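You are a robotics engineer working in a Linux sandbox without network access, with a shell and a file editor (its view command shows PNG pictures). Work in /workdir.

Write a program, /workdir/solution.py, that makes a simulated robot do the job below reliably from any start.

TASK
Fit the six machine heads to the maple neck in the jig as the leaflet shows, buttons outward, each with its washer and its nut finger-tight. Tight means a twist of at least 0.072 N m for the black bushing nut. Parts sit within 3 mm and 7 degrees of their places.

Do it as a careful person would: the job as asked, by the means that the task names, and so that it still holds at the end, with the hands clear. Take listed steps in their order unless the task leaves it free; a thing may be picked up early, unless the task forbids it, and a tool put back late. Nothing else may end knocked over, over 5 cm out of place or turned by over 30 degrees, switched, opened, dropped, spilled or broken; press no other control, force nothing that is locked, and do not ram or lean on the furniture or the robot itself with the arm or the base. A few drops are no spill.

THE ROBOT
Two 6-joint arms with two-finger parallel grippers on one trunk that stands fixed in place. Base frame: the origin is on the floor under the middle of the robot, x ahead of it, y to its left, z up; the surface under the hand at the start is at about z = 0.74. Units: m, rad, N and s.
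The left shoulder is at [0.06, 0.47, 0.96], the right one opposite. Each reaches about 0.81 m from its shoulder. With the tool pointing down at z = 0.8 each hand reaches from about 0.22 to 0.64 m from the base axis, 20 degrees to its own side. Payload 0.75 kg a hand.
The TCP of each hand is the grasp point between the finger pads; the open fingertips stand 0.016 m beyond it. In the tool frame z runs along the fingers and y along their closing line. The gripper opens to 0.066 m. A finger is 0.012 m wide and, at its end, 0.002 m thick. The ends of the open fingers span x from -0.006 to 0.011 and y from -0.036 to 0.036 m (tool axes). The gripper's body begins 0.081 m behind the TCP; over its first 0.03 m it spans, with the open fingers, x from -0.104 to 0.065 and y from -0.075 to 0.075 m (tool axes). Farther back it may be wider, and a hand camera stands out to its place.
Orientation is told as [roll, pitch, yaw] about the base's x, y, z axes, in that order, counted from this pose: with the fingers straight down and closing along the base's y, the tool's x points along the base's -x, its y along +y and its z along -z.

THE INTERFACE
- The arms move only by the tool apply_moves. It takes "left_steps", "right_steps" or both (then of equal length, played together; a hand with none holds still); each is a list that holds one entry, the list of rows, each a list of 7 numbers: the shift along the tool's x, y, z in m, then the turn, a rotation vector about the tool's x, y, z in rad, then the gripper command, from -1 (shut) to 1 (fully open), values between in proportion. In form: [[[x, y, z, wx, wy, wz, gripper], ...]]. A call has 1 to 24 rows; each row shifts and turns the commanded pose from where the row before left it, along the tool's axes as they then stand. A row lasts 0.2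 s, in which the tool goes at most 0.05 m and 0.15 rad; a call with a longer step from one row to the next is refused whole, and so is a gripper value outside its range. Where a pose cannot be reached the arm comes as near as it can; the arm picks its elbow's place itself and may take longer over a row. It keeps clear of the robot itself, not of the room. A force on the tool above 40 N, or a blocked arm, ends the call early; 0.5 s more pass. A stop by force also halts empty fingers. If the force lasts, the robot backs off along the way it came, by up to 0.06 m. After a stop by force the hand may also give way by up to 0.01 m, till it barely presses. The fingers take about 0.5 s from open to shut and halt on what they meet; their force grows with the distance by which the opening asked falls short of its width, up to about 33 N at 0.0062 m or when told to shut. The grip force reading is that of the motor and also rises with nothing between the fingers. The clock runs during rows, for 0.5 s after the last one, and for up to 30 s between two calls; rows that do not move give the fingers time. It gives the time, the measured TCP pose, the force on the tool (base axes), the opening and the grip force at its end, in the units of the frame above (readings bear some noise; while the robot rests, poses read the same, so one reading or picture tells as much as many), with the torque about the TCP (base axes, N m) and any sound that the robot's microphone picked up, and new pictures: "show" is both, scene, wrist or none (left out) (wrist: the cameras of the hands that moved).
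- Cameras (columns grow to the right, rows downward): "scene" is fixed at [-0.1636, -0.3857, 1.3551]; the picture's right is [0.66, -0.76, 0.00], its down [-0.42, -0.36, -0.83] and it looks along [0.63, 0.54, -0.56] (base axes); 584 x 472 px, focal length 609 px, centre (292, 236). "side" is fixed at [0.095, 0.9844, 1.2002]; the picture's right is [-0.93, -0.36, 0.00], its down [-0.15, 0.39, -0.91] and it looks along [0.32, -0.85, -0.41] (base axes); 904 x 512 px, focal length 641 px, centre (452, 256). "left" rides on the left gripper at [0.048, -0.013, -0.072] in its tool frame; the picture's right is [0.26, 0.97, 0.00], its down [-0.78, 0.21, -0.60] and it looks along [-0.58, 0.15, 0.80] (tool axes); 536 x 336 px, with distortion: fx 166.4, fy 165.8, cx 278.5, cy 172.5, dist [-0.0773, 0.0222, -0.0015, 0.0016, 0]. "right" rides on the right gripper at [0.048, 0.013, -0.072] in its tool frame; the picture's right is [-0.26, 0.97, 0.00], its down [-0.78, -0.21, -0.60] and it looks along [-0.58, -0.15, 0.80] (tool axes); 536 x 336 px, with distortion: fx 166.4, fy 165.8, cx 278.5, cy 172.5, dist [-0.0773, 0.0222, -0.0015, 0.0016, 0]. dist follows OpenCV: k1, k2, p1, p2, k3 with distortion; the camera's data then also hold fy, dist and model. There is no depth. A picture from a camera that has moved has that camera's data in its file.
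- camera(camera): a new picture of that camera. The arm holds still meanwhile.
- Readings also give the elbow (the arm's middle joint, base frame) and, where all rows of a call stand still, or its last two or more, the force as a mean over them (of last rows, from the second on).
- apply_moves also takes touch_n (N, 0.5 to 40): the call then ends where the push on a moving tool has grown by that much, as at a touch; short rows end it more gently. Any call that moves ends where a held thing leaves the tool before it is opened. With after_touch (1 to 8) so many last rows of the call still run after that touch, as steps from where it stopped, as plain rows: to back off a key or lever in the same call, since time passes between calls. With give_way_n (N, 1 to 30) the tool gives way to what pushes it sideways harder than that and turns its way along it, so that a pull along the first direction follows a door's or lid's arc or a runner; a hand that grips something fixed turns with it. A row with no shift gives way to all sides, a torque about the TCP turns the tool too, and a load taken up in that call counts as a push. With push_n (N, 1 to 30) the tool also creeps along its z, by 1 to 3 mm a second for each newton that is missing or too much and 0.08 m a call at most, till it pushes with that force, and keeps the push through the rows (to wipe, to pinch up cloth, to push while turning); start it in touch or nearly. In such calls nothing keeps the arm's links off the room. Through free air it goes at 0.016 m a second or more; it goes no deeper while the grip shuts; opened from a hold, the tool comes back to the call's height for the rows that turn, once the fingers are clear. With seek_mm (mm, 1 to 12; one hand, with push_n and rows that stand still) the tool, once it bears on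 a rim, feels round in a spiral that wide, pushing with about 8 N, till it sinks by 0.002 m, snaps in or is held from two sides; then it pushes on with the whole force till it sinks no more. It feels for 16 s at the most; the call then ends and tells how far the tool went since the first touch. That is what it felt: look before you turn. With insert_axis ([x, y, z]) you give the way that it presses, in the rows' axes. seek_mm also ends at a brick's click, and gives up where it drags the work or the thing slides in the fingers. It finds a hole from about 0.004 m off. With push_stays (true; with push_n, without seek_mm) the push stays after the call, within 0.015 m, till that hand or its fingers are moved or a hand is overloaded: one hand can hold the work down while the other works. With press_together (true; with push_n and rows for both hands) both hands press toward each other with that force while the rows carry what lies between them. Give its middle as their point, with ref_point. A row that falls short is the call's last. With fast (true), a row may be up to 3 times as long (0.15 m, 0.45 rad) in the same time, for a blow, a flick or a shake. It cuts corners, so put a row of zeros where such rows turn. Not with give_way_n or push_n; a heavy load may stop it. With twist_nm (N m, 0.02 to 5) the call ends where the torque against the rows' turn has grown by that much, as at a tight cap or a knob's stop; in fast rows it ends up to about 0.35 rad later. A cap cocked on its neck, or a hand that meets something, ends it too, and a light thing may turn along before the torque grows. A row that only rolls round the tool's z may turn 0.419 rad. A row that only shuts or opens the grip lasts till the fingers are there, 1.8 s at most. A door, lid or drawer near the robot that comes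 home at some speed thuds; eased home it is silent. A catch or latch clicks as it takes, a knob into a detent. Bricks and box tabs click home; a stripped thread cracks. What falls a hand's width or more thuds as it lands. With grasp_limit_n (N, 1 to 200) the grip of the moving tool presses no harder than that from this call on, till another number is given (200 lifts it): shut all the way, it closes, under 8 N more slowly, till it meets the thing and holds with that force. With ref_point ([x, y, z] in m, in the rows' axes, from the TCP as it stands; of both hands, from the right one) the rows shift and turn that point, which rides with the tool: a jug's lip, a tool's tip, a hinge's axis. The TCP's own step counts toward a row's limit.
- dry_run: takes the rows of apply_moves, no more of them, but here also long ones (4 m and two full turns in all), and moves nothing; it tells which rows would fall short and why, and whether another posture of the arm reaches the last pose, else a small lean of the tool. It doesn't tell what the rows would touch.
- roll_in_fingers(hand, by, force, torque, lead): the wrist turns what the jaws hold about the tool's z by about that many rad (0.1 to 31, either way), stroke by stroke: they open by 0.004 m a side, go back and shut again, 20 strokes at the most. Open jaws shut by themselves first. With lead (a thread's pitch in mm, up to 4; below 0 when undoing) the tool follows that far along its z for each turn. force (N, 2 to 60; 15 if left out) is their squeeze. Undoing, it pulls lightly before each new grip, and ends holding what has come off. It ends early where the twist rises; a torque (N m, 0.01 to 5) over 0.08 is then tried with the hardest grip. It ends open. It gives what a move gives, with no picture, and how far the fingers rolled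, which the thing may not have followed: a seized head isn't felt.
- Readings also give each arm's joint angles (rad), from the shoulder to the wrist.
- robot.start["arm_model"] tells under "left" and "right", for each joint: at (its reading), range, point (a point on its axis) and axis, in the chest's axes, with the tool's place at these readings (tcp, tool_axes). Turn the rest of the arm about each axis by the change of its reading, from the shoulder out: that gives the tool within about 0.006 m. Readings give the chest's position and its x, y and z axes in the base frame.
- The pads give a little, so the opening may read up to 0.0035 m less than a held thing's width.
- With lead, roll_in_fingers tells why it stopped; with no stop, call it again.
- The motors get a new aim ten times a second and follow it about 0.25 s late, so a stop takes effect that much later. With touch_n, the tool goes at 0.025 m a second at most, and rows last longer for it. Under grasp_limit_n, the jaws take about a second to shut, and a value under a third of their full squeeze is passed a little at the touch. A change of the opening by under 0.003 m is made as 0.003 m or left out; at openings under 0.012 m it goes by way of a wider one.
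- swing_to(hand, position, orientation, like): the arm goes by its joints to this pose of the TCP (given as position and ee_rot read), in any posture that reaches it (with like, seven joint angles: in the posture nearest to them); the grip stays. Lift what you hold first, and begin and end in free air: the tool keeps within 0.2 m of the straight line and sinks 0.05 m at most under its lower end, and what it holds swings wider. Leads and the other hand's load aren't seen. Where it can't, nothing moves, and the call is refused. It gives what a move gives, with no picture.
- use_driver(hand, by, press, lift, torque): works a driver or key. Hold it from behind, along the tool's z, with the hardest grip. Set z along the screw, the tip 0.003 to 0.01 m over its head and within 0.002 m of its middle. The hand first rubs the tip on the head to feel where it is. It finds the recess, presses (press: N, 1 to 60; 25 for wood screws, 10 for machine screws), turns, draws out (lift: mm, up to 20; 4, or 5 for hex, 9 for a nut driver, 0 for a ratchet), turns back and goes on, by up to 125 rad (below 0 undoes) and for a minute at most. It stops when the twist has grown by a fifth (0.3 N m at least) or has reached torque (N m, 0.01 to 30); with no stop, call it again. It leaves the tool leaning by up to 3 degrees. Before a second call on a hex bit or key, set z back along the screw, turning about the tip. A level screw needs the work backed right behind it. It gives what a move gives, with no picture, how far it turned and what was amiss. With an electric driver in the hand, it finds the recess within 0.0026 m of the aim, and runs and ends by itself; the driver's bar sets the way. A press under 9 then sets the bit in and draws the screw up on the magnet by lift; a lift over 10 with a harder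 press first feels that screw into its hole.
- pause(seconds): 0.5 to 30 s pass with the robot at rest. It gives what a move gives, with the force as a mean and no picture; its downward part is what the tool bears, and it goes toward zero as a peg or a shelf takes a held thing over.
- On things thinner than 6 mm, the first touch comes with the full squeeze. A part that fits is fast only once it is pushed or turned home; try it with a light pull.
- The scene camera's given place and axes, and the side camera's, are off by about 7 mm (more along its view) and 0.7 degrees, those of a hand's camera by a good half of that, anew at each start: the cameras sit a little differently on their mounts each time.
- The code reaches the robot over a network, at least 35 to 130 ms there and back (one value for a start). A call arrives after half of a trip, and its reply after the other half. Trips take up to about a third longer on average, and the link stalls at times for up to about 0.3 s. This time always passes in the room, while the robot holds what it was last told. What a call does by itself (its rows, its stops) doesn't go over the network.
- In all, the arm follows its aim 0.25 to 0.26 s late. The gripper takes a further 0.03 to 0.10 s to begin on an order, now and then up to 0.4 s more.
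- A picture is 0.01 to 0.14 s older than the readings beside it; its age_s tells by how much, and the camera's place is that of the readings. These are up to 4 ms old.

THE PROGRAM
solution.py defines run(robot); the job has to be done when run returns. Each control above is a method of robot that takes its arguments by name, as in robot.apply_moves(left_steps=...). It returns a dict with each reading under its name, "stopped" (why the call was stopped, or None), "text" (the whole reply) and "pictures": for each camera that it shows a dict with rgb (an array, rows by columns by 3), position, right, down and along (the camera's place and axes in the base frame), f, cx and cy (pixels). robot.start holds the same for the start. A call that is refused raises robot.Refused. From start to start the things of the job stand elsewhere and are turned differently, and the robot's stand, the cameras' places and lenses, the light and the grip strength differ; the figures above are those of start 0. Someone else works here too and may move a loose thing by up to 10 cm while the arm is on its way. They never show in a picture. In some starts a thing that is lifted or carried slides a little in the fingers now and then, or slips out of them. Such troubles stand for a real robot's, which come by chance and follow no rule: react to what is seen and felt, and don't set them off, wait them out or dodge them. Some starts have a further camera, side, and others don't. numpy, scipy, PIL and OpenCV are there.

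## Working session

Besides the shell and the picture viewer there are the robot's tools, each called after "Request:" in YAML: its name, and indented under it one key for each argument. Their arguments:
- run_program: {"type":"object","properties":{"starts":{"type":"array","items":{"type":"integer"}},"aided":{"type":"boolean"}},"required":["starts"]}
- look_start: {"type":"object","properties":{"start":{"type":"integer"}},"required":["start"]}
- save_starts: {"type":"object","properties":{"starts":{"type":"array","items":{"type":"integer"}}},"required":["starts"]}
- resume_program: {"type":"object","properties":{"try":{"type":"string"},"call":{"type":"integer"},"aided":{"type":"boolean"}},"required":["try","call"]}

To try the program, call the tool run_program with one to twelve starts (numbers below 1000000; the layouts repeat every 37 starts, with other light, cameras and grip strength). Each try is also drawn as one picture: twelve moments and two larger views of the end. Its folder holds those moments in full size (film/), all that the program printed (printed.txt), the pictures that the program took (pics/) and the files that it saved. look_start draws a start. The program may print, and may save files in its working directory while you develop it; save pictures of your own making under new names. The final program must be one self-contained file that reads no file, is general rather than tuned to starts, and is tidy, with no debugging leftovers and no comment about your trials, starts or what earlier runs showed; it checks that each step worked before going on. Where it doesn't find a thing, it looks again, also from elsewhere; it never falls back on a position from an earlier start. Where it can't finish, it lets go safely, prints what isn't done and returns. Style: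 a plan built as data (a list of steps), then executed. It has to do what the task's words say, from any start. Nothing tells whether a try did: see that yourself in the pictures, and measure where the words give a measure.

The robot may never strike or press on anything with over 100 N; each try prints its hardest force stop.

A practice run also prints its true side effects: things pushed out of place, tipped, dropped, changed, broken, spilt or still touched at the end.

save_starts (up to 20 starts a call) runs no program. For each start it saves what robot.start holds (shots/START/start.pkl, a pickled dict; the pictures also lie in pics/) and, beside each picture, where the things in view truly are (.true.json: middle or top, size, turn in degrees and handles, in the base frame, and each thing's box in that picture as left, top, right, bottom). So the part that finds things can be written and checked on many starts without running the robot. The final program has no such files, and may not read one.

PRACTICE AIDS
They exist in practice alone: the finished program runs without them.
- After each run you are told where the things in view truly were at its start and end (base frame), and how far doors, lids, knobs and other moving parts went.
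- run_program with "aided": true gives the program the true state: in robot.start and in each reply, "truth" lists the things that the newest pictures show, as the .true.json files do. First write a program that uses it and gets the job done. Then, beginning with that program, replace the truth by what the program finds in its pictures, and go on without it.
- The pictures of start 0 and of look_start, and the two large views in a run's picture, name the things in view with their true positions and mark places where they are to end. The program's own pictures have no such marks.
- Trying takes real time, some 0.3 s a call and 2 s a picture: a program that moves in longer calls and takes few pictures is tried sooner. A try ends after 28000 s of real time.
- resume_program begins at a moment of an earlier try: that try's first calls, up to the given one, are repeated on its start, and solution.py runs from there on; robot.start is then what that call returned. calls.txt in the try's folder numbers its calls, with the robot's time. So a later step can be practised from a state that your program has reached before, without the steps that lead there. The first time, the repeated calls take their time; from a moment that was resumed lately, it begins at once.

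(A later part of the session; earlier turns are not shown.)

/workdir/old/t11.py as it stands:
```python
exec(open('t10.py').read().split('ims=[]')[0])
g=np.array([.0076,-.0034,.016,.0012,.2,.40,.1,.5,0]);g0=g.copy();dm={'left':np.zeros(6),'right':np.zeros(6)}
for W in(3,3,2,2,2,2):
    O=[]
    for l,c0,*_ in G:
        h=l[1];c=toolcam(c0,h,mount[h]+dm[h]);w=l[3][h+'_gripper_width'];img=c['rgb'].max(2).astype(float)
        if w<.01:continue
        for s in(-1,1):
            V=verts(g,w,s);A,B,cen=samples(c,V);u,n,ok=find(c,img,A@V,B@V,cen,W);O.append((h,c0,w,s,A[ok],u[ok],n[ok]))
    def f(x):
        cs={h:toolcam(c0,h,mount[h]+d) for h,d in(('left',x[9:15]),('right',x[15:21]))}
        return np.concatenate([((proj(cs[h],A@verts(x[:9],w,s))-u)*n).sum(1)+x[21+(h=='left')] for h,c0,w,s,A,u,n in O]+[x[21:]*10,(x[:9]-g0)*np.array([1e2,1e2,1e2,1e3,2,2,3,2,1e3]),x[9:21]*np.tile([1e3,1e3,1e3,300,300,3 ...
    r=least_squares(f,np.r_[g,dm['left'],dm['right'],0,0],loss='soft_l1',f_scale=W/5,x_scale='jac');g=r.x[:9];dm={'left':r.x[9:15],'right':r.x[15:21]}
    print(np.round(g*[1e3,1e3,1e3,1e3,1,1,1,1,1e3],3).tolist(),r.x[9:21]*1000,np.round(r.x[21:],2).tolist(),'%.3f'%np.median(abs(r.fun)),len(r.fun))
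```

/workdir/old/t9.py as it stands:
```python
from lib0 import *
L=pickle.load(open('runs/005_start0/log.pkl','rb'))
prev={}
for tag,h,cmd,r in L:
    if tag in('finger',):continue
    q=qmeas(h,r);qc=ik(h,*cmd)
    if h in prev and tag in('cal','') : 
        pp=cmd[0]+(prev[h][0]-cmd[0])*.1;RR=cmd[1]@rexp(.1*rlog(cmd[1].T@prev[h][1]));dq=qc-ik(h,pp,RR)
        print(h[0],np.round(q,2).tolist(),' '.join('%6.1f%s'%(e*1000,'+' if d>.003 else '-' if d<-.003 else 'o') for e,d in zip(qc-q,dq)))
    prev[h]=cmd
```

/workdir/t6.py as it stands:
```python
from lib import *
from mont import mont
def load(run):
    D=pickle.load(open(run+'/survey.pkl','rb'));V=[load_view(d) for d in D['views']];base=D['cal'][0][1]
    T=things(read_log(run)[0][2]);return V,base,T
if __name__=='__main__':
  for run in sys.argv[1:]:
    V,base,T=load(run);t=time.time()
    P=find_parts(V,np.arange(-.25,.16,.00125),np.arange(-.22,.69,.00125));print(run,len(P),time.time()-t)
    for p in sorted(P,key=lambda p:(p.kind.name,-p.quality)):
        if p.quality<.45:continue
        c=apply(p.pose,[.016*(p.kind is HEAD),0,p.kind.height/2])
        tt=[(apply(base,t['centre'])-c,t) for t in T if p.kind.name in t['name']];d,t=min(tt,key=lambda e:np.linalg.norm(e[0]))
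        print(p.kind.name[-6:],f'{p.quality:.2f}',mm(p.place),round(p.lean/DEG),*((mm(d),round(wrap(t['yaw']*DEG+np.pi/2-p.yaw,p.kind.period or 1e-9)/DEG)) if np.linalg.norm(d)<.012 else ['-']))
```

```bash
cd /workdir && cat src/c_view.py src/d_parts.py
```

```text
# ------------------------------------------------------------------------------------------------ cameras

def finger_corners(width, side, length=0.025):
    """The corners of a finger's end piece, in the frame of the fingertips."""
    corners = []
    for back in (0.0, length):
        inner, outer = width / 2 + 0.095 * back, width / 2 + 1.65 * MM + 0.438 * back
        corners += [[x, side * y, -back] for y in (inner, outer) for x in (4.93 * MM + 0.203 * back, -4.93 * MM - 0.351 * back)]
    return np.array(corners)


def sample(image, pixels):
    return map_coordinates(image, [pixels[..., 1], pixels[..., 0]], order=1, cval=np.nan)


class View:
    """A picture from a hand's camera, with the pose from which it was taken."""

    def __init__(self, picture, arm):
        self.rgb = np.asarray(picture["rgb"])
        self.focal = np.array([picture["f"], picture.get("fy", picture["f"])])
        self.centre = np.array([picture["cx"], picture["cy"]]) - 0.5
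        self.dist = np.array(picture.get("dist", np.zeros(5)), float)
        self.arm, self.q, self.width = arm, arm.q.copy(), arm.width
        self.locate()

    def locate(self):
        self.pose = self.arm.camera_pose(self.q, self.arm.errors, self.arm.base)
        self.tips = self.arm.pose_at(self.q)

    def tones(self):
        """Channels in which black, white and bare metal stand out from wood."""
        red, blue = self.rgb[..., 0] + np.float32(12), self.rgb[..., 2] + np.float32(12)
        return {"black": red, "white": blue, "steel": blue / red}

    def clear(self):
        """1 where the fingers are not in the way, else 0."""
        mask = np.ones(self.rgb.shape[:2], np.uint8)
        for side in (-1, 1):
            shape = np.vstack([finger_corners(self.width, side, back) for back in (0.02, 0.045, 0.07)])
            cv2.fillConvexPoly(mask, cv2.convexHull(self.project(apply(self.tips, shape)).astype(np.int32)), 0)
        mask[int(0.8 * len(mask)):] = 0
        return cv2.erode(mask, np.ones((5, 5), np.uint8))

    def sees(self, points):
        ahead = (points - self.pose[:3, 3]) @ self.pose[:3, 2] > 0.02
        return ahead & (np.nan_to_num(sample(self.clear, self.project(points))) > 0.5)

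    def project(self, points, pose=None):
        pose = self.pose if pose is None else pose
        local = (np.asarray(points, float) - pose[:3, 3]) @ pose[:3, :3]
        depth = np.maximum(local[..., 2], 1e-4)
        x, y = np.clip(local[..., 0] / depth, -9, 9), np.clip(local[..., 1] / depth, -9, 9)
        k1, k2, p1, p2, k3 = self.dist
        r2 = x * x + y * y
        scale = 1 + r2 * (k1 + r2 * (k2 + r2 * k3))
        bent = [x * scale + 2 * p1 * x * y + p2 * (r2 + 2 * x * x), y * scale + p1 * (r2 + 2 * y * y) + 2 * p2 * x * y]
        return np.clip(np.stack(bent, -1) * self.focal + self.centre, -5000, 5000)

    def from_above(self, image, xs, ys, height):
        """`image` as it lies on a level plane; rows go with `xs` and columns with `ys`."""
        x, y = np.meshgrid(xs, ys, indexing="ij")
        pixels = self.project(np.stack([x, y, np.full_like(x, height)], -1)).astype(np.float32)
        return cv2.remap(image, pixels[..., 0], pixels[..., 1], cv2.INTER_LINEAR)

    def across(self, points, tangents, outward, pose=None):
        """Where edges of a model lie in the picture, and their outward normals there."""
        pixels = self.project(points, pose)
        way = self.project(points + 1e-4 * tangents, pose) - pixels
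        normals = np.c_[way[:, 1], -way[:, 0]] / (np.linalg.norm(way, axis=1, keepdims=True) + 1e-12)
        return pixels, normals * np.sign(np.sum((self.project(points + 1e-4 * outward, pose) - pixels) * normals, 1))[:, None]


def edges(image, pixels, normals, span, sign=1):
    """Near each pixel, the steepest fall of `image` along its normal (with `sign` -1, the steepest rise).

    Gives the places found, the values before and after them, and which of them are sound.
    """
    steps = np.arange(-span - 2, span + 2.01, 0.25)
    values = sample(image, pixels[:, None] + steps[None, :, None] * normals[:, None])
    sound = np.isfinite(values).all(1)
    values = np.nan_to_num(values)
    fall = -sign * gaussian_filter1d(values, 2.5, axis=1, order=1)
    each, peak = np.arange(len(pixels)), fall[:, 8:-8].argmax(1) + 8
    before, top, after = fall[each, peak - 1], fall[each, peak], fall[each, peak + 1]
    offset = steps[peak] + 0.25 * np.clip(0.5 * (before - after) / np.minimum(before - 2 * top + after, -1e-9), -1, 1)
    sound &= (top >= before) & (top >= after) & (top > 0)
    return pixels + offset[:, None] * normals, values[each, peak - 7], values[each, peak + 7], sound


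def refine(misses, start, prior, softness, rounds=3):
    """Robust Gauss-Newton. `prior` is (centre, spread) of the parameters; gives them and their information."""
    values, (centre, spread) = np.array(start, float), prior
    for _ in range(rounds):
        miss = misses(values)
        slopes = np.array([(misses(values + step) - miss) / 1e-6 for step in 1e-6 * np.eye(len(values))]).T
        weighted = slopes.T / (1 + (miss / softness) ** 2) / softness ** 2
        information = weighted @ slopes + np.diag(1 / np.square(spread))
        values -= np.linalg.solve(information, weighted @ miss + (values - centre) / np.square(spread))
    return values, information


# ------------------------------------------------------------------------------- the plate and calibration

PLATE_SIZE, PLATE_TOP, POCKET_SIZE = np.array([0.090, 0.140]), 0.016, np.array([0.025, 0.021])
POCKETS = [np.array([x, y, 0.0]) for x in (0.024, -0.024) for y in (-0.042, 0.0, 0.042)]


def rectangle(centre, size, count, margin):
    """Points on the sides of a level rectangle, with their outward normals."""
    points, normals = [], []
    for axis, sign, share in itertools.product((0, 1), (-1, 1), np.linspace(-1, 1, count)):
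        normal, offset = np.zeros(3), np.zeros(3)
        normal[axis], offset[1 - axis] = sign, share * (size[1 - axis] / 2 - margin)
        points.append(centre + offset + normal * size[axis] / 2)
        normals.append(normal)
    return np.array(points), np.array(normals)


def plate_edges():
    rim = rectangle(np.zeros(3), PLATE_SIZE, 24, 7 * MM)
    holes = [rectangle(pocket, POCKET_SIZE, 6, 3 * MM) for pocket in POCKETS]
    points = np.vstack([rim[0], *[hole[0] for hole in holes]]) + PLATE_TOP * UP
    return points, np.vstack([rim[1], *[-hole[1] for hole in holes]])


def spot_plate(view, xs, ys):
    """Search the stretch of bench `xs` by `ys` for the plate; gives the match's score and the plate's frame."""
    step = xs[1] - xs[0]
    flat = view.from_above(view.tones["white"] / np.percentile(view.tones["white"], 99.5), xs, ys, PLATE_TOP)
    flat = np.maximum(flat, 0.3).astype(np.float32) + np.indices(flat.shape).sum(0).astype(np.float32) % 2 * 0.02
    rows, columns = int(0.056 / step), int(0.08 / step)
    grid = np.stack(np.meshgrid(np.arange(-rows, rows + 1), np.arange(-columns, columns + 1), indexing="ij"), -1) * step
    best = (0.0, None)
    for yaw, scale in itertools.product(np.arange(-12, 13, 4) * DEG, (0.93, 1.0, 1.07)):
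        local = grid @ rot_z(yaw)[:2, :2] / scale
        white = (np.abs(local) < PLATE_SIZE / 2).all(-1)
        for pocket in POCKETS:
            white &= ~(np.abs(local - pocket[:2]) < POCKET_SIZE / 2).all(-1)
        pattern = cv2.GaussianBlur(white.astype(np.float32), (0, 0), 2 * MM / step)
        _, score, _, (j, i) = cv2.minMaxLoc(cv2.matchTemplate(flat, pattern, cv2.TM_CCOEFF_NORMED))
        if score > best[0]:
            best = (score, frame([xs[i + rows], ys[j + columns], 0], rot_z(yaw)))
    return best


def fit_plate(view, pose, spans=(6, 4, 3, 2, 2)):
    """The camera's pose from the plate's edges, with its information matrix; None if too few edges fit."""
    points, outward = plate_edges()
    for span in spans:
        pixels, normals = view.across(points, np.cross(outward, UP), outward, pose)
        found, inside, outside, sound = edges(view.tones["white"] - 12, pixels, normals, span)
        white = np.percentile(inside, 80)
        sound &= (inside > 0.7 * white) & (outside < 0.7 * inside) & (outside > 0.15 * white)
        if sound.sum() < 50:
            return None

        def misses(x):
            return np.sum((view.project(points[sound], pose @ twist(x)) - found[sound]) * normals[sound], 1) + x[6]

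        spread = np.r_[[0.02] * 3, [0.01 * (7 - span)] * 3, 0.3]
        change, information = refine(misses, np.zeros(7), (np.zeros(7), spread), span / 5)
        agreeing = np.sum(np.abs(misses(change)) < 0.4)
        pose = pose @ twist(change)
    if agreeing < max(50, 0.7 * sound.sum()):
        return None
    return pose, np.linalg.inv(np.linalg.inv(information)[:6, :6] + np.diag(np.r_[[0.15 * MM] * 3, [1e-3] * 3] ** 2))


def fit_fingers(views):
    """The camera's place on the hand, from the outline of the fingers, with its information matrix."""
    arm = views[0].arm
    mount, values = inverse(TCP_TO_TIPS) @ arm.mount, np.r_[arm.errors[6:12], 0]
    for span in (4, 3, 2, 2):
        pose, outlines = mount @ twist(values), []
        for view, side in itertools.product(views, (-1, 1)):
            corners = finger_corners(view.width, side)
            hull = cv2.convexHull(view.project(corners, pose).astype(np.float32), returnPoints=False).ravel()
            for i, j in zip(hull, np.roll(hull, -1)):
                if min(i, j) < 4:
                    points = np.linspace(corners[i], corners[j], 14)[1:-1]
                    tangents = np.tile(unit(corners[j] - corners[i]), (12, 1))
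                    pixels, normals = view.across(points, tangents, points - corners.mean(0), pose)
                    found, inside, outside, sound = edges(view.rgb.max(2).astype(np.float32), pixels, normals, span, -1)
                    sound &= (inside < 85) & (outside - inside > 45)
                    outlines.append((points[sound], found[sound], normals[sound]))
        points, found, normals = map(np.vstack, zip(*outlines))

        def misses(x):
            return np.sum((views[0].project(points, mount @ twist(x)) - found) * normals, 1) + x[6]

        values, information = refine(misses, values, (np.zeros(7), np.r_[[0.01] * 3, [0.02] * 3, 0.1]), span / 5)
    spread = np.linalg.inv(information)[:6, :6] + np.diag(np.r_[[0.15 * MM] * 3, [2e-3] * 3] ** 2)
    return values[:6], np.linalg.inv(spread)


ERROR_SPREAD = np.r_[[0.015] * 3, [0.04] * 3, [6 * MM] * 3, [0.008] * 3, [0.7 * MM] * 3, [0.006, 0.006, 0.001]]


def calibrate(arms, sightings, mounts):
    """Fit the jig's place and both arms' errors to the `sightings` of the plate and the `mounts` seen."""
    roots = [np.linalg.cholesky(information).T for _, _, information in sightings]

    def unpack(x):
        return inverse(frame(x[:3], rot_z(x[3]))), {arm: x[4 + 18 * i:22 + 18 * i] for i, arm in enumerate(arms)}

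    def misses(x):
        base, errors = unpack(x)
        parts = [root @ untwist(inverse(pose) @ view.arm.camera_pose(view.q, errors[view.arm], base))
                 for root, (view, pose, _) in zip(roots, sightings)]
        parts += [np.linalg.cholesky(information).T @ (errors[arm][6:12] - mount) for arm, (mount, information) in mounts.items()]
        return np.concatenate([*parts, *[errors[arm] / ERROR_SPREAD for arm in arms], [(x[2] - BENCH_Z) / (2 * MM)]])

    jig = inverse(arms[0].base)
    start = np.concatenate([jig[:3, 3], [heading_of(jig[:, 0])], *[arm.errors for arm in arms]])
    for softness in (30.0, 3.0):
        start, _ = refine(misses, start, (start, np.ones(len(start))), softness)
    base, errors = unpack(start)
    for arm in arms:
        arm.base, arm.errors = base, errors[arm]



# ------------------------------------------------------------------------------------------ the small parts

Piece = namedtuple("Piece", "corners tone hole", defaults=(None, False))
Kind = namedtuple("Kind", "name pieces period radius height")
SIGN = {"black": -1, "white": 1, "steel": 1}


def prism(outline, *heights):
    return np.array([[x, y, z] for z in heights for x, y in outline]) * MM


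def ring(radius, count=16):
    return [radius * along(angle)[:2] for angle in np.arange(count) * 2 * np.pi / count]


def rounded(x0, x1, half, radius):
    return [[(x0 + x1) / 2 + np.sign(x) * ((x1 - x0) / 2 - radius) + x, np.sign(y) * (half - radius) + y]
            for x, y in np.array(ring(radius, 12)) @ rot_z(15 * DEG)[:2, :2]]


def head_pieces(sunk=0.4):
    return [Piece(prism(rounded(-10, 14, 10, 2.5), sunk, 11.8), "black"),
            Piece(prism(rounded(26.6, 42, 10.7, 7), 7.5, 9.9), "white"),
            Piece(prism([[14, -2], [14, 2], [27, -2], [27, 2]], 6.7, 10.7)),
            Piece(prism(ring(4.5), 12, 35.5), "steel"),
            Piece(prism(ring(3.0), 35.5, 46.5))]


BUTTON = np.array([34.3, 0, 8.7]) * MM
HEAD = Kind("machine head", head_pieces(), 2 * np.pi, 17 * MM, 47 * MM)
WASHER = Kind("washer", [Piece(prism(ring(9.0, 24), 0, 2), "steel"), Piece(prism(ring(5.0), 1), "steel", True)], 0, 9 * MM, 2 * MM)
NUT = Kind("nut", [Piece(prism(ring(8.08, 6), 0, 7), "black")], np.pi / 3, 8.1 * MM, 7 * MM)


@dataclass(eq=False)
class Part:
    """A part's frame has its origin on its axis and underside; a head's x points to its button."""
    kind: Kind
    pose: np.ndarray
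    quality: float = 0.0

    @property
    def place(self):
        return self.pose[:3, 3]

    @property
    def yaw(self):
        return heading_of(self.pose[:, 0])

    @property
    def lean(self):
        return np.arccos(min(1.0, abs(self.pose[2, 2])))


def outlines(view, pieces, pose, hidden_by=()):
    """For each piece with a tone: the points of its visible silhouette, their pixels and the normals there."""
    corners = [apply(pose, piece.corners) for piece in pieces] + list(hidden_by)
    flat = [view.project(points) for points in corners]
    hulls = [cv2.convexHull(pixels.astype(np.float32), returnPoints=False).ravel() for pixels in flat]
    covers = [pixels[hull].astype(np.float32) for pixels, hull in zip(flat, hulls)]
    hollow = [piece.hole for piece in pieces] + [False] * len(hidden_by)
    for index, piece in enumerate(pieces):
        if piece.tone is None:
            continue
        hull = hulls[index]
        sides = flat[index][np.roll(hull, -1)] - flat[index][hull]
        ends = np.r_[0, np.cumsum(np.linalg.norm(sides, axis=1) + 1e-9)]
        spots = np.linspace(0, ends[-1], int(np.clip(ends[-1] / 2, 12, 60)), endpoint=False)
        side = np.searchsorted(ends, spots, "right") - 1
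        share = ((spots - ends[side]) / np.diff(ends)[side])[:, None]
        points = piece.corners[hull][side] * (1 - share) + piece.corners[np.roll(hull, -1)][side] * share
        normals = unit(np.c_[sides[side, 1], -sides[side, 0]] + 1e-12) * (-1 if piece.hole else 1)
        pixels, shown = view.project(apply(pose, points)), view.sees(apply(pose, points))
        for other, cover in enumerate(covers):
            if other != index and not hollow[other] and not (piece.hole and other < len(pieces)):
                shown &= np.array([cv2.pointPolygonTest(cover, pixel, True) for pixel in pixels.tolist()]) < -1.5
        if shown.any():
            yield piece.tone, points[shown], pixels[shown], normals[shown]


def contrast(tone, inside, outside):
    return np.nan_to_num(SIGN[tone] * (inside - outside) / (inside + outside + 1e-9))


def seek(view, part, radius, yaws=(0.0,), hidden_by=()):
    """Slide and turn the part's silhouette over the picture; gives the best contrast and the pose for it."""
    steps = np.arange(-radius, radius + 1e-9, max(MM, radius / 12))
    shifts = np.array([[x, y, 0] for x in steps for y in steps if np.hypot(x, y) <= radius + 1e-9])
    slides = (view.project(part.place + shifts) - view.project(part.place))[:, None]
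    best = (-1.0, part.pose)
    for yaw in yaws:
        pose, scores = frame(part.place, rot_z(yaw) @ part.pose[:3, :3]), []
        for tone, _, pixels, normals in outlines(view, part.kind.pieces, pose, hidden_by):
            inside, outside = (sample(view.tones[tone], pixels + way * normals + slides) for way in (-1.3, 1.8))
            scores.append(np.tanh(contrast(tone, inside, outside) / 0.2))
        if scores:
            score = np.hstack(scores).sum(1) / max(12, sum(each.shape[1] for each in scores))
            best = max(best, (score.max(), shifted(pose, shifts[score.argmax()])), key=lambda each: each[0])
    return best


ON_BENCH = np.r_[5 * MM, 5 * MM, 0.5 * MM, 0.002, 0.002, 0.2]
ANY_WAY = np.r_[5 * MM, 5 * MM, 5 * MM, 0.3, 0.3, 0.3]


def fit_part(views, part, spread, spans=(3, 2, 1.5, 1), hidden_by=(), axes=np.eye(3)):
    """The part's pose from its silhouettes. `spread` is the doubt of each shift and turn along `axes`."""
    def posed(x):
        return frame(part.place + axes @ x[:3], rot(axes @ x[3:6]) @ part.pose[:3, :3])

    values, spread = np.zeros(9), np.r_[spread, [0.25] * 3]
    for span in spans:
        marks, expected = [], 0
        for view in views:
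            for tone, points, pixels, normals in outlines(view, part.kind.pieces, posed(values), hidden_by):
                found, inside, outside, sound = edges(view.tones[tone], pixels, normals, span, SIGN[tone])
                sound &= contrast(tone, inside, outside) > 0.07
                marks.append((view, points[sound], found[sound], normals[sound], 6 + list(SIGN).index(tone)))
                expected += len(points)
        if sum(len(mark[1]) for mark in marks) < 8:
            return Part(part.kind, part.pose)

        def misses(x):
            pose = posed(x)
            return np.concatenate([np.sum((view.project(apply(pose, points)) - found) * normals, 1) + x[bias]
                                   for view, points, found, normals, bias in marks])

        values, _ = refine(misses, values, (np.zeros(9), spread), max(0.5, span / 3), rounds=2)
    return Part(part.kind, posed(values), np.sum(np.abs(misses(values)) < 0.7) / max(expected, 14))


def hints(view, xs, ys):
    """Spots in the stretch of bench `xs` by `ys` that look like a nut, a washer or a head's button."""
    step = xs[1] - xs[0]
    grid = np.stack(np.meshgrid(xs, ys, [0.0], indexing="ij"), -1)[:, :, 0]
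    rays = grid - view.pose[:3, 3]
    usable = (view.from_above(view.clear, xs, ys, 0.0) > 0) & (unit(rays)[..., 2] < -0.55) & (np.linalg.norm(rays, axis=-1) < 0.33)
    usable = cv2.erode((usable & (rays @ view.pose[:3, 2] > 0.02)).astype(np.uint8), np.ones((17, 17), np.uint8))

    def around(tone, height, radius):
        flat = cv2.GaussianBlur(view.from_above(view.tones[tone], xs, ys, height * MM), (0, 0), 0.7 * MM / step)
        return np.array([np.roll(flat, np.round(offset * MM / step).astype(int), (0, 1)) for offset in ring(radius, 12)])

    def standing_out(tone, inside, outside):
        return np.sort(contrast(tone, inside, outside), 0)[2:7].mean(0)

    metal, surround = around("steel", 1, 7), around("steel", 4, 13)
    wood = np.median(surround, 0) < 0.87
    colourless = contrast("steel", around("steel", 8, 4.5).mean(0), np.median(surround, 0)) > 0.06
    for kind, least, score in [(NUT, 0.2, standing_out("black", around("black", 3.5, 5.5), around("black", 3.5, 13))),
                               (WASHER, 0.06, standing_out("steel", metal, np.maximum(surround, around("steel", 1, 1)))),
                               (HEAD, 0.18, standing_out("white", around("white", 8, 4.5), around("white", 8, 15)) * colourless)]:
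        score = score * usable * wood
        for i, j in np.argwhere((score > least) & (score == cv2.dilate(score, np.ones((13, 13), np.uint8)))):
            yield score[i, j], kind, grid[i, j]


def good_views(views, place, count=3):
    """The views that have `place` close by, from above and clear of the fingers."""
    def merit(view):
        ray = view.pose[:3, 3] - place
        return ray[2] / (ray @ ray)
    around = place + prism(ring(11, 6), 4)
    return sorted((view for view in views if view.sees(around).all() and merit(view) > 1.6), key=merit, reverse=True)[:count]


def identify(views, kind, place):
    """The part of this kind that best explains the hint at `place`."""
    if kind is HEAD:
        yaws = np.arange(0, 360, 10) * DEG
        bodies = np.array([place - rot_z(yaw) @ (BUTTON * [1, 0, 0]) for yaw in yaws])
        darkness = [np.nan_to_num(sample(views[0].tones["black"], views[0].project(body + rot_z(yaw) @ [8 * MM, 0, 0] + prism(ring(5), 9))),
                                  nan=255).mean() for body, yaw in zip(bodies, yaws)]
        guesses = [Part(HEAD, frame(bodies[i], rot_z(yaws[i]))) for i in np.argsort(darkness)[:6]]
    else:
        guesses = [Part(kind, frame(place, rot_z(yaw))) for yaw in ((0.0, 0.35, 0.7) if kind is NUT else (0.0,))]
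    score, pose = max((seek(views[0], guess, 3 * MM) for guess in guesses), key=lambda each: each[0])
    if score < 0.3:
        return Part(kind, pose)
    part = fit_part(views, Part(kind, pose), ON_BENCH * [1, 1, 4, 1, 1, 1])
    return fit_part(views, part, ANY_WAY) if kind is WASHER else part


def find_parts(views, xs, ys):
    """All heads, washers and nuts that the views show in the stretch of bench `xs` by `ys`."""
    tried, parts = [], []
    for _, kind, place in sorted((hint for view in views for hint in hints(view, xs, ys)), key=lambda hint: -hint[0]):
        seen_by = good_views(views, place)
        if seen_by and not any(kind is other and np.linalg.norm(place - spot) < 8 * MM for other, spot in tried):
            tried.append((kind, place))
            parts.append(identify(seen_by, kind, place))
    kept = []
    for part in sorted(parts, key=lambda part: (part.kind is not HEAD, -part.quality)):
        taken = [(other.place, 0.8 * other.kind.radius) for other in kept]
        taken += [(apply(other.pose, BUTTON), 8 * MM) for other in kept if other.kind is HEAD]
        if part.quality > 0.62 and all(np.hypot(*(part.place - spot)[:2]) > radius + 4 * MM for spot, radius in taken):
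            kept.append(part)
    return kept
```

```bash
cd /workdir && cat src/e_cell.py src/f_plan.py src/g_job.py devtools.py build.sh exp.py
```

```text
# ---------------------------------------------------------------------------------------------- the cell

TRAVEL_HEIGHT, HOVER = 0.115, 0.03


class Cell:
    """Both arms, calibrated against the jig, and their ways across the bench."""

    def __init__(self, robot):
        self.robot = robot
        self.arms = [Arm(robot, "left"), Arm(robot, "right")]
        self.sightings, self.mounts, self.parked = [], {}, set()
        self.views = []

    def other(self, arm):
        return self.arms[1 - self.arms.index(arm)]

    def nearer(self, place):
        return min(self.arms, key=lambda arm: np.linalg.norm(place - arm.root))

    def park(self, arm):
        if arm not in self.parked:
            self.travel(arm, frame(arm.root * [1, 1, 0] + [0.3, -0.1 * np.sign(arm.shoulder[1]), 0.26], hand_axes(0.0)), yields=False)
            self.parked.add(arm)

    def rise(self, arm, height):
        """Straight up, drawing in toward the shoulder where the arm's reach asks for it."""
        pose = arm.pose
        if pose[2, 3] < height - 5 * MM:
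            first = shifted(pose, min(HOVER, height - pose[2, 3]) * UP)
            arm.move(self.within_reach(arm, first, 0.02), self.within_reach(arm, shifted(pose, (height - pose[2, 3]) * UP)), stride=0.02)

    @staticmethod
    def within_reach(arm, pose, slack=-0.02):
        inward = unit((arm.root - pose[:3, 3]) * [1, 1, 0])
        for way in np.arange(0, 0.1, MM):
            if arm.solve(shifted(pose, way * inward), slack) is not None:
                return shifted(pose, way * inward)
        return pose

    def travel(self, arm, goal, height=TRAVEL_HEIGHT, yields=True, **options):
        """Up, across by the joints and down to `goal`; the other arm makes room first."""
        if yields:
            self.park(self.other(arm))
        self.parked.discard(arm)
        self.rise(arm, height)
        above = self.within_reach(arm, shifted(goal, max(0.0, height - goal[2, 3]) * UP))
        path = arm.arc(arm.joints_for(above), height - 5 * MM)
        if goal[2, 3] < height:
            path += path[-1:] + arm.line([goal], 0.02, start=path[-1])
        if arm.follow(path, **options):
            raise Setback(f"the {arm.side} arm was stopped on its way: {arm.reply['stopped']}")

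    def vantage(self, arm, target, distance, swing=0.0, tilt=0.0, aside=0.0):
        """A reachable pose from which the camera has `target` clear of the fingers."""
        sight = unit(np.array([-0.2, aside, 1.0]))
        heading = heading_of(target - arm.root)
        options = itertools.product(np.arange(tilt, 49 * DEG, 3 * DEG), (1.0, 0.75, 0.5, 0.25, 0.0), np.arange(0, 0.2, 0.015))
        for lean, share, back in sorted(options, key=lambda o: o[0] + abs(swing) * (1 - o[1]) + 8 * o[2]):
            axes = hand_axes(heading + swing * share, lean)
            camera = target - axes @ sight * (distance + back)
            pose = frame(camera - axes @ (arm.mount[:3, 3] - TCP_TO_TIPS[:3, 3]), axes)
            pose[2, 3] = max(pose[2, 3], 0.075)
            if arm.solve(pose) is not None:
                return pose
        raise Setback(f"the {arm.side} camera cannot look at {np.round(target, 3)}")

    def snap(self, arm, pose, **options):
        self.travel(arm, pose, rest=3, look=True, **options)
        return arm.seen()

    def find_jig(self):
        """Look over the bench until the plate is seen, and move the frame's origin under it."""
        for (x, tilt), (arm, y) in itertools.product([(0.36, 8), (0.44, 22), (0.3, 0)], zip(self.arms[::-1], (-0.12, 0.12))):
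            view = self.snap(arm, frame([x, y, 0.25], hand_axes(0.0, tilt * DEG)))
            score, plate = spot_plate(view, np.arange(0.25, 0.8, 2 * MM), np.arange(-0.4, 0.4, 2 * MM))
            if score > 0.75 and fit_plate(view, inverse(plate) @ view.pose):
                for each in self.arms:
                    each.base = inverse(plate) @ each.base
                return
        raise Setback("the jig's plate is not in sight")

    def sight_plate(self, view, doubt):
        """Add the view to the calibration if it shows the plate within `doubt` of where it is expected."""
        score, plate = spot_plate(view, np.arange(-0.06 - doubt, 0.06 + doubt, 2 * MM), np.arange(-0.084 - doubt, 0.084 + doubt, 2 * MM))
        fit = fit_plate(view, inverse(plate) @ view.pose) if score > 0.6 else None
        if fit:
            self.sightings.append((view, *fit))
        return bool(fit)

    def calibrate(self):
        looks = [(0.26, 0, 10, 0.0, 66), (0.22, 70, 5, 0.0, 40), (0.27, 35, 35, -0.2, 20), (0.20, 0, 0, 0.15, 66),
                 (0.24, -35, 35, 0.2, 30), (0.22, -75, 5, 0.0, 50), (0.30, -50, 20, -0.2, 14), (0.20, 10, 42, 0.0, 66)]
        for arm in self.arms[::-1]:
            views = []
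            for distance, swing, tilt, aside, opening in looks:
                arm.opening = opening * MM
                views.append(self.snap(arm, self.vantage(arm, PLATE_TOP * UP, distance, swing * DEG, tilt * DEG, aside), height=0.075))
            if sum(self.sight_plate(view, 0.03) for view in views) < 5:
                raise Setback(f"the {arm.side} camera does not make out the plate")
            self.mounts[arm] = fit_fingers(views)
            self.views += views
        calibrate(self.arms, self.sightings, self.mounts)
        for view in self.views:
            view.locate()

    def look_at(self, place, distance=0.21, swing=0.0, arm=None):
        arm = arm or self.nearer(place)
        arm.opening = FULL_OPENING
        return self.snap(arm, self.vantage(arm, np.asarray(place, float), distance, swing), height=0.1)



# ------------------------------------------------------------------------------------------ choosing grips

def slab(x0, x1, y0, y1, top):
    return np.array([[x, y, top] for x in (x0, x1) for y in (y0, y1)])


BOARD_TOP, POCKET_FLOOR = 8 * MM, 12.5 * MM
FIXTURES = [slab(-0.043, 0.043, 0.07, 0.572, BOARD_TOP),       # the jig's board,
            slab(-0.051, 0.051, -0.077, 0.077, PLATE_TOP),     # its pocket plate
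            slab(-0.041, 0.041, 0.514, 0.562, 0.026),          # and its heel rest
            slab(-0.170, -0.160, -0.108, 0.188, 8 * MM),       # the rail along the bench's front
            slab(-0.25, 0.3, 0.695, 0.84, 0.04)]               # the parts of another job


class Ground:
    """How high things stand on the bench, widened by a narrow, a fair and a wide margin."""
    STEP, CORNER, SHAPE = 1.5 * MM, np.array([-0.5, -0.45]), (580, 880)
    MARGINS, PRICES = (1.5 * MM, 4.5 * MM, 9 * MM), (np.inf, 2.5, 0.6)

    def __init__(self, blocks):
        heights = np.full(self.SHAPE, -1, np.float32)
        for block in sorted(blocks, key=lambda block: block[:, 2].max()):
            cv2.fillConvexPoly(heights, cv2.convexHull(self.cells(block)[:, ::-1].copy()), float(block[:, 2].max()))
        sizes = [2 * round(margin / self.STEP) + 1 for margin in self.MARGINS]
        self.levels = [cv2.dilate(heights, cv2.getStructuringElement(cv2.MORPH_ELLIPSE, (size, size))) for size in sizes]

    def cells(self, points):
        return np.clip(np.round((points[:, :2] - self.CORNER) / self.STEP), 0, np.array(self.SHAPE) - 1).astype(np.int32)

    def crowding(self, points):
        cells = tuple(self.cells(points).T)
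        for level, margin, price in zip(self.levels, self.MARGINS, self.PRICES):
            if (level[cells] + min(0.6 * margin, 2.5 * MM) > points[:, 2]).any():
                return price
        return 0.0


@functools.cache
def hand_points(*openings):
    """Points on the fingers, the gripper's face and the camera, in the frame of the fingertips."""
    points = [[x, y, -0.093] for x in np.linspace(-0.107, 0.063, 18) for y in np.linspace(-0.076, 0.076, 16)]
    points += [[0.055, y, -0.084] for y in np.linspace(-0.035, 0.035, 8)]
    for opening, side, back in itertools.product(openings, (-1, 1), np.array([0, 3, 7, 12, 18, 25, 33, 42, 52, 64, 78]) * MM):
        a, b, c, d = finger_corners(opening, side, back)[4:]
        count = 3 + int(back / 0.012)
        points += [*np.linspace(a, b, count), *np.linspace(c, d, count), *np.linspace(a, c, count)[1:-1], *np.linspace(b, d, count)[1:-1]]
    return np.array(points)


Grip = namedtuple("Grip", "opening width lowest")
GRIPS = {HEAD.name: Grip(24 * MM, 7.8 * MM, 15.5 * MM), WASHER.name: Grip(27 * MM, 15.6 * MM, 0.0), NUT.name: Grip(25 * MM, 13 * MM, 1.0 * MM)}
HEADINGS, TILTS = np.arange(0, 360, 7.5) * DEG, np.arange(0, 49, 6) * DEG
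TIP_HALF = 4.93 * MM


def grip_pose(kind, place, heading, tilt):
    """The fingertips' pose for taking a part that stands at `place`. Flat parts are taken with the tips' low corners."""
    back = {HEAD.name: 0.0, NUT.name: 0.4, WASHER.name: 0.75}[kind.name] * TIP_HALF * min(1.0, tilt / (18 * DEG))
    lift = GRIPS[kind.name].lowest + TIP_HALF * np.sin(tilt)
    return frame(place + lift * UP + back * np.cos(tilt) * along(heading), hand_axes(heading, tilt))


def strain(arm, pose):
    """How badly the arm is placed for fine work at `pose`."""
    q = arm.solve(pose)
    if q is None or arm.solve(shifted(pose, HOVER * UP)) is None:
        return np.inf
    return 5 * max(0.0, 0.7 - q[2]) + 8 * max(0.0, q[1] - 1.08) + 3 * max(0.0, 0.5 - q[4]) + 0.1 * abs(q[5]) + 0.1 * abs(q[3]) + 4 * max(0.0, abs(q[5]) - 2.7)


def grip_costs(arm, kind, place, ground, headings=HEADINGS):
    """The cost of each tilt (rows) and heading (columns) of the hand at a part that stands at `place`."""
    grip, costs = GRIPS[kind.name], np.full((len(TILTS), len(headings)), np.inf)
    points = hand_points(grip.opening, grip.width)
    for (i, tilt), (j, heading) in itertools.product(enumerate(TILTS), enumerate(headings)):
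        pose = grip_pose(kind, place, heading, tilt)
        cost = strain(arm, pose)
        if cost < np.inf:
            costs[i, j] = cost + ground.crowding(apply(pose, points)) + 2.0 * tilt ** 2 + 0.5 * tilt
    return costs


Carry = namedtuple("Carry", "cost arm tilt heading target")
Carry.__doc__ = "Take a part with `arm` at this `tilt` and `heading`, and put it at the pose `target`."


def best_carry(arm, kind, pose, taking, target, leaving):
    """Join the costs of `taking` a part at `pose` and of `leaving` it at `target`."""
    turn = heading_of(target[:, 0]) - heading_of(pose[:, 0])
    if kind is HEAD:
        leaving = np.roll(leaving, -int(round(turn / HEADINGS[1])), axis=1)
        leaving = np.maximum(leaving, (np.roll(leaving, 1, axis=1) + np.roll(leaving, -1, axis=1)) / 2)
    else:
        leaving = leaving.min(1, keepdims=True)
    costs = taking + leaving
    if kind is NUT:
        costs = np.where(np.abs(wrap(HEADINGS - heading_of(pose[:, 0]), NUT.period)) <= HEADINGS[1] / 2 + 1e-9, costs, np.inf)
    i, j = np.unravel_index(costs.argmin(), costs.shape)
    return Carry(costs[i, j], arm, TILTS[i], HEADINGS[j], target)


# ------------------------------------------------------------------------------------------------- the job

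SEATS = [frame(pocket - np.sign(pocket[0]) * np.array([2 * MM, 0, 0]) + POCKET_FLOOR * UP, rot_z(0.0 if pocket[0] > 0 else np.pi))
         for pocket in POCKETS]
SURVEY = [(-0.13, 0.6), (-0.13, 0.44), (0.05, 0.4), (-0.13, 0.28), (0.05, 0.18), (-0.13, 0.12), (-0.13, -0.02), (-0.11, -0.14), (0.06, -0.12)]
BENCH_X, BENCH_Y = np.arange(-0.25, 0.17, 1.25 * MM), np.arange(-0.23, 0.69, 1.25 * MM)


def blocks_of(part):
    return [apply(part.pose, piece.corners) for piece in part.kind.pieces if not piece.hole]


class Job(Cell):
    """What is known of the parts, and the steps that fit them."""

    def __init__(self, robot):
        super().__init__(robot)
        self.loose, self.fitted, self.neck = [], {}, None

    def survey(self):
        self.views += [self.look_at([x, y, 0]) for x, y in SURVEY]
        self.loose = find_parts(self.views, BENCH_X, BENCH_Y)

    def ground(self, without=None):
        trunk = apply(self.arms[0].base, slab(-0.1, 0.175, -0.7, 0.7, 0.84))
        parts = [part for part in self.loose + list(self.fitted.values()) if part is not without]
        return Ground(FIXTURES + [trunk] + [block for part in parts for block in blocks_of(part)])

    def relocate(self, part, view, radius=7 * MM):
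        score, pose = seek(view, part, radius, (-0.1, 0.0, 0.1) if part.kind.period else (0.0,))
        found = fit_part([view], Part(part.kind, pose), ON_BENCH * [1, 1, 2, 1, 1, 1])
        if found.quality < 0.55:
            raise Setback(f"the {part.kind.name} is not where it was")
        part.pose, part.quality = found.pose, found.quality

    def take(self, part, carry):
        """Pick the part up; gives its pose in the frame of the fingertips."""
        arm, kind, grip, yaw = carry.arm, part.kind, GRIPS[part.kind.name], part.yaw
        floor = part.place[2] if part.place[2] > 5 * MM else 0.0

        def goal():
            heading = carry.heading + (wrap(part.yaw - yaw) if kind is HEAD else wrap(part.yaw - carry.heading, kind.period) if kind is NUT else 0)
            return grip_pose(kind, np.r_[part.place[:2], floor], heading, carry.tilt)

        arm.opening = grip.opening
        above = self.snap(arm, shifted(goal(), (HOVER + 8 * MM * (kind is HEAD)) * UP))
        self.relocate(part, above)
        log('hover', mm(part.place), round(part.quality, 2))
        for height in (HOVER - 5 * MM, 10 * MM, 4 * MM):
            arm.move(shifted(goal(), height * UP), stride=0.005)
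            log('  glide', mm(arm.pose[:3, 3] - goal()[:3, 3] - height * UP))
        arm.move(goal(), stride=0.002, free=False)
        log('  glide', mm(arm.pose[:3, 3] - goal()[:3, 3]))
        near = arm.look()
        found = fit_part([above, near], part, ON_BENCH * [0.3, 0.3, 2, 1, 1, 0.2], spans=(2, 1.5, 1))
        log('near', mm(found.place - part.place), round(found.quality, 2))
        part.pose = found.pose
        width = arm.grip(0.0)
        held = inverse(arm.pose) @ part.pose
        log('gripped', mm(width), mm(arm.pose[:3, 3] - goal()[:3, 3]), mm(held[:3, 3]))
        held[1, 3] = 0.0
        if abs(width - grip.width) > 2 * MM:
            arm.grip(grip.opening)
            raise Setback(f"the fingers missed the {kind.name}")
        self.loose.remove(part)
        return held

    def in_hand(self, arm, kind, held, view):
        """The held part's pose in the frame of the fingertips, as the view shows it."""
        fingers = [apply(view.tips, finger_corners(view.width, side, 0.04)) for side in (-1, 1)]
        part = fit_part([view], Part(kind, view.tips @ held), np.r_[0.4, 0.1, 0.4, 10, 20, 20] * MM, axes=view.tips[:3, :3], hidden_by=fingers)
        log('in hand', mm(untwist(inverse(held) @ inverse(view.tips) @ part.pose)), round(part.quality, 2))
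        return inverse(view.tips) @ part.pose, part.quality

    def seat_head(self, index):
        seat, options = SEATS[index], []
        for arm in self.arms:
            leaving = grip_costs(arm, HEAD, seat[:3, 3], self.ground())
            for head in [part for part in self.loose if part.kind is HEAD]:
                taking = grip_costs(arm, HEAD, head.place * [1, 1, 0], self.ground(without=head))
                options.append((best_carry(arm, HEAD, head.pose, taking, seat, leaving), head))
        carry, head = min(options, key=lambda option: option[0].cost)
        log('carry', index, round(carry.cost, 1), carry.arm.side, round(carry.tilt / DEG), round(carry.heading / DEG), mm(head.place))
        arm = carry.arm
        held = self.take(head, carry)
        view = self.snap(arm, shifted(seat @ inverse(held), 0.02 * UP))
        held, _ = self.in_hand(arm, HEAD, held, view)
        goal = seat @ inverse(held)
        arm.move(shifted(goal, 8 * MM * UP), stride=0.004)
        arm.settle(shifted(goal, 7 * MM * UP), across=0.45 * MM, turn=0.7 * DEG)
        miss = lambda: mm(untwist(inverse(seat) @ arm.pose @ held) * [1, 1, 1, .0573, .0573, .0573])
        log('above', miss())
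        arm.move(shifted(goal, -2 * MM * UP), stride=0.002, free=False)
        log('down', miss())
        for radius in (1.0 * MM, 1.6 * MM, 2.2 * MM):
            if (arm.pose @ held)[2, 3] < POCKET_FLOOR + 1.5 * MM:
                break
            turns = np.linspace(0, 4 * np.pi, 20)
            arm.move(*[shifted(seat @ frame(axes=rot_z(2 * DEG * np.sin(1.5 * t))) @ inverse(held), radius * along(t) - 3 * MM * UP) for t in turns], shifted(goal, -2 * MM * UP), free=False)
            log('wiggled', miss())
        self.in_hand(arm, HEAD, held, arm.look())
        arm.grip(GRIPS[HEAD.name].opening)
        head.pose = seat
        self.fitted[HEAD.name, index] = head
        low = arm.look()
        self.rise(arm, 0.075)
        seen = fit_part([low, arm.look()], Part(HEAD._replace(pieces=head_pieces(3.5)), seat), ANY_WAY)
        log('seated?', mm(untwist(inverse(seat) @ seen.pose) * [1, 1, 1, .0573, .0573, .0573]), round(seen.quality, 2))
from scipy.optimize import least_squares
import pickle, time, os, sys, traceback
np.set_printoptions(precision=1, suppress=True, linewidth=200)
class FakeRobot:
    def __init__(self, start): self.start = start
def mm(v): return np.round(np.asarray(v) * 1000, 1).tolist()
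def dump_view(v): return dict(rgb=v.rgb.astype(np.uint8), focal=v.focal, centre=v.centre, dist=v.dist, side=v.arm.side, q=v.q, width=v.width, pose=v.pose, tips=v.tips)
def load_view(d, arms=None):
    v = View.__new__(View); v.__dict__.update(d); v.arm = arms[d['side']] if arms else None; return v
class Recorder:
    """wraps the robot, logs every call and reply"""
    def __init__(self, robot):
        self._r, self.start, self.Refused, self.n = robot, robot.start, robot.Refused, 0
        self._f = open('log.pkl', 'wb'); pickle.dump(('start', {}, dict(robot.start)), self._f)
    def __getattr__(self, name):
        def call(**kw):
            r = getattr(self._r, name)(**kw); self.n += 1; self.last = r
            pickle.dump((name, kw, dict(r)), self._f); self._f.flush(); return r
        return call
def read_log(path):
    out = []
    with open(path + '/log.pkl', 'rb') as f:
        while True:
            try: out.append(pickle.load(f))
            except EOFError: return out
class Replay:
    class Refused(Exception): pass
    def __init__(self, path):
        self.log = read_log(path); self.start = self.log[0][2]; self.n = 0
    def __getattr__(self, name):
        def call(**kw):
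            self.n += 1
            if self.n >= len(self.log): raise SystemExit('end of log')
            assert self.log[self.n][0] == name, (self.n, name)
            self.last = self.log[self.n][2]; return self.last
        return call
def things(reply):
    T = reply['truth']; return T['things'] if isinstance(T, dict) else T
def dev_cell(robot, cal='/workdir/v/cal0.pkl'):
    c = Cell(robot)
    for a, (e, b) in zip(c.arms, pickle.load(open(cal, 'rb'))): a.errors, a.base = e, b
    return c
def true_of(c, T, word, near):
    t = min((t for t in T if word in t['name']), key=lambda t: np.hypot(*(np.array(t['centre'][:2]) - near)))
    return apply(c.arms[0].base, np.array(t['centre']) + [.0007, .0015, .0008]), t['yaw'] * DEG
ROBOT=[None]
def log(*a): print(f"[{getattr(ROBOT[0],'n',0)}]",*a)
def record(robot):
    if not isinstance(robot,Replay): robot=Recorder(robot)
    ROBOT[0]=robot; return robot
def save_state(job,name):
    d=dict(cal=[(a.errors,a.base,a.lead,a.opening) for a in job.arms],loose=[(p.kind.name,p.pose) for p in job.loose],fitted={k:p.pose for k,p in job.fitted.items()},neck=job.neck,parked=[a.side for a in job.parked],model=job.robot.start['arm_model'],n=ROBOT[0].n)
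    pickle.dump(d,open(name+'.pkl','wb'));log('saved',name)
def load_state(robot,path):
    d=pickle.load(open(path,'rb'));robot.start.setdefault('arm_model',d['model']);job=Job(robot);K={k.name:k for k in(HEAD,WASHER,NUT)}
    for a,c in zip(job.arms,d['cal']):a.errors,a.base,a.lead,a.opening=c
    job.loose=[Part(K[k],p) for k,p in d['loose']];job.fitted={k:Part(K[k[0]],p) for k,p in d['fitted'].items()};job.neck=d['neck'];job.parked={a for a in job.arms if a.side in d['parked']}
    return job
#!/bin/bash
# build.sh [exp file]: lib.py for offline use; solution.py = lib + devtools + experiment
cd /workdir; cat src/*.py devtools.py > lib.py
if [ -n "$1" ]; then cat lib.py $1 > solution.py; else cat src/*.py > solution.py; fi
python3 -m py_compile solution.py
def run(robot):
    j=load_state(record(robot),'/workdir/runs/010_start0/surveyed.pkl')
    for i in range(6):
        j.seat_head(i);save_state(j,f'head{i}')
    j.look_at([0,0,.02]);j.look_at([0,0,.02],swing=-1);save_state(j,'heads')
```

```bash
cd /workdir && ls runs runs/011_start0 runs/011_start0/pics | head -120; tail -5 runs/011_start0/calls.txt; cat t11.py t9.py; cat shots/0/pics/000_scene.true.json | head -c 2500
```

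```text
runs:
003_start0
004_start0
005_start0
006_start0
007_start0
008_start0
009_start10
009_start12
009_start23
009_start26
009_start32
009_start7
010_start0
011_start0

runs/011_start0:
calls.txt
film
film.png
head0.pkl
head1.pkl
head2.pkl
head3.pkl
head4.pkl
head5.pkl
heads.pkl
log.pkl
pics
printed.txt
solution.py

runs/011_start0/pics:
080_right.json
080_right.png
084_left.json
084_left.png
089_left.json
089_left.png
094_left.json
094_left.png
100_left.json
100_left.png
102_left.json
102_left.png
104_left.json
104_left.png
108_left.json
108_left.png
113_left.json
113_left.png
118_left.json
118_left.png
129_left.json
129_left.png
131_left.json
131_left.png
133_left.json
133_left.png
137_left.json
137_left.png
142_left.json
142_left.png
146_left.json
146_left.png
159_left.json
159_left.png
161_left.json
161_left.png
163_left.json
163_left.png
167_left.json
167_left.png
172_left.json
172_left.png
176_left.json
176_left.png
190_left.json
190_left.png
192_left.json
192_left.png
194_left.json
194_left.png
198_left.json
198_left.png
203_left.json
203_left.png
207_left.json
207_left.png
212_left.json
212_left.png
214_left.json
214_left.png
216_left.json
216_left.png
219_left.json
219_left.png
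225_left.json
225_left.png
229_left.json
229_left.png
245_left.json
245_left.png
247_left.json
247_left.png
249_left.json
249_left.png
255_right.json
255_right.png
256_right.json
256_right.png
211 483.6 s apply_moves
212 485.8 s apply_moves
213 491.1 s apply_moves
214 493.1 s apply_moves
215 496.1 s apply_moves
from t6 import *
V,base,T=load('runs/010_start0');n=[t for t in T if 'neck' in t['name']][0];c=apply(base,n['centre']);print(mm(c))
xs=c[0]+np.arange(-.055,.055,.00025);ys=c[1]+np.arange(-.35,-.12,.00025)
B=good_views(V,np.array([c[0],c[1]-.25,0]),4);ims=[v.from_above(v.rgb,xs,ys,.014) for v in B]
print([mm(v.pose[:3,3]) for v in B])
for im in ims:
    im[::40,:6]=255;im[:6,::40]=255
ys=c[1]+np.arange(-.2,.36,.000305);xs=c[0]+np.arange(-.055,.055,.000305)
big=[v.from_above(v.rgb,xs,ys,.026) for v in (V[18],V[20])]
mont(ims,'v/b.png',2,.87);mont(big,'v/c.png',1,.87)
from PIL import Image
mont([np.vstack([np.array(Image.open('v/b.png'))[:,:1590],np.array(Image.open('v/c.png'))[:,:1590]])],'v/a.png',1,1)
from t6 import *
ims=[]
for run in sys.argv[1:]:
    V,base,T=load(run);xs=np.arange(-.27,.3,.001);ys=np.arange(-.25,.78,.001)
    G=np.stack(np.meshgrid(xs,ys,[0.],indexing='ij'),-1)[:,:,0];best=np.zeros(G.shape[:2]);im=np.zeros(G.shape,np.uint8)
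    for v in V:
        r=v.pose[:3,3]-G;m=r[...,2]/(r*r).sum(-1)*(v.from_above(v.clear,xs,ys,.004)>0)*(-r@v.pose[:3,2]>.02)*(1+.5*(V.index(v)>=16))
        k=m>best;im[k]=v.from_above(v.rgb,xs,ys,.004)[k];best=np.maximum(best,m)
    for y in np.arange(-.2,.8,.1):im[:8,int((y-ys[0])*1000)]=255
    for x in np.arange(-.2,.3,.1):im[int((x-xs[0])*1000),:8]=255
    ims.append(im[::-1,::-1])
mont(ims,'v/a.png',2,.8)
{"time_s": 0.0, "things": [{"name": "maple guitar neck", "centre": [0.592, 0.18, 0.753], "size": [0.662, 0.074, 0.027], "yaw": -90.0, "tilt": 0, "foot_top_z": [0.74, 0.767], "box": [208, 163, 512, 316]}, {"name": "black machine head", "centre": [0.371, 0.18, 0.763], "size": [0.021, 0.052, 0.047], "yaw": -167.0, "tilt": 0, "foot_top_z": [0.74, 0.787], "box": [238, 263, 270, 294]}, {"name": "steel washer", "centre": [0.286, 0.175, 0.741], "size": [0.018, 0.018, 0.002], "yaw": 82.0, "tilt": 0, "foot_top_z": [0.74, 0.742], "box": [212, 313, 224, 321]}, {"name": "black machine head", "centre": [0.343, 0.553, 0.763], "size": [0.021, 0.052, 0.047], "yaw": -58.0, "tilt": 0, "foot_top_z": [0.74, 0.787], "box": [96, 200, 116, 225]}, {"name": "steel washer", "centre": [0.332, 0.098, 0.741], "size": [0.018, 0.018, 0.002], "yaw": 90.0, "tilt": 0, "foot_top_z": [0.74, 0.742], "box": [269, 319, 281, 328]}, {"name": "black machine head", "centre": [0.335, 0.483, 0.763], "size": [0.021, 0.052, 0.047], "yaw": 79.0, "tilt": 0, "foot_top_z": [0.74, 0.787], "box": [110, 208, 138, 236]}, {"name": "steel washer", "centre": [0.37, -0.048, 0.741], "size": [0.018, 0.018, 0.002], "yaw": 105.0, "tilt": 0, "foot_top_z": [0.74, 0.742], "box": [363, 351, 376, 360]}, {"name": "black machine head", "centre": [0.323, 0.3, 0.763], "size": [0.021, 0.052, 0.047], "yaw": -69.0, "tilt": 0, "foot_top_z":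 [0.74, 0.787], "box": [171, 256, 195, 283]}, {"name": "steel washer", "centre": [0.372, -0.113, 0.741], "size": [0.018, 0.018, 0.002], "yaw": 55.0, "tilt": 0, "foot_top_z": [0.74, 0.742], "box": [403, 372, 417, 382]}, {"name": "black machine head", "centre": [0.337, 0.412, 0.763], "size": [0.021, 0.052, 0.047], "yaw": -165.0, "tilt": 0, "foot_top_z": [0.74, 0.787], "box": [135, 221, 163, 249]}, {"name": "steel washer", "centre": [0.281, 0.013, 0.741], "size": [0.018, 0.018, 0.002], "yaw": 95.0, "tilt": 0, "foot_top_z": [0.74, 0.742], "box": [289, 365, 302, 374]}, {"name": "black machine head", "centre": [0.373, 0.043, 0.763], "size": [0.021, 0.052, 0.047], "yaw": 131.0, "tilt": 0, "foot_top_z": [0.74, 0.787], "box": [314, 294, 329, 335]}, {"name": "steel washer", "centre": [0.314, -0.106, 0.741], "size": [0.018, 0.018, 0.002], "yaw": 92.0, "tilt": 0, "foot_top_z": [0.74, 0.742], "box": [374, 394, 388, 405]}, {"name": "black bushing nut", "centre": [0.328, 0.155, 0.743], "size": [0.014, 0.016, 0.007], "yaw": -115.0, "tilt": 0, "foot_top_z": [0.74, 0.747], "box": [242, 302, 252, 312]}, {"name": "b
```

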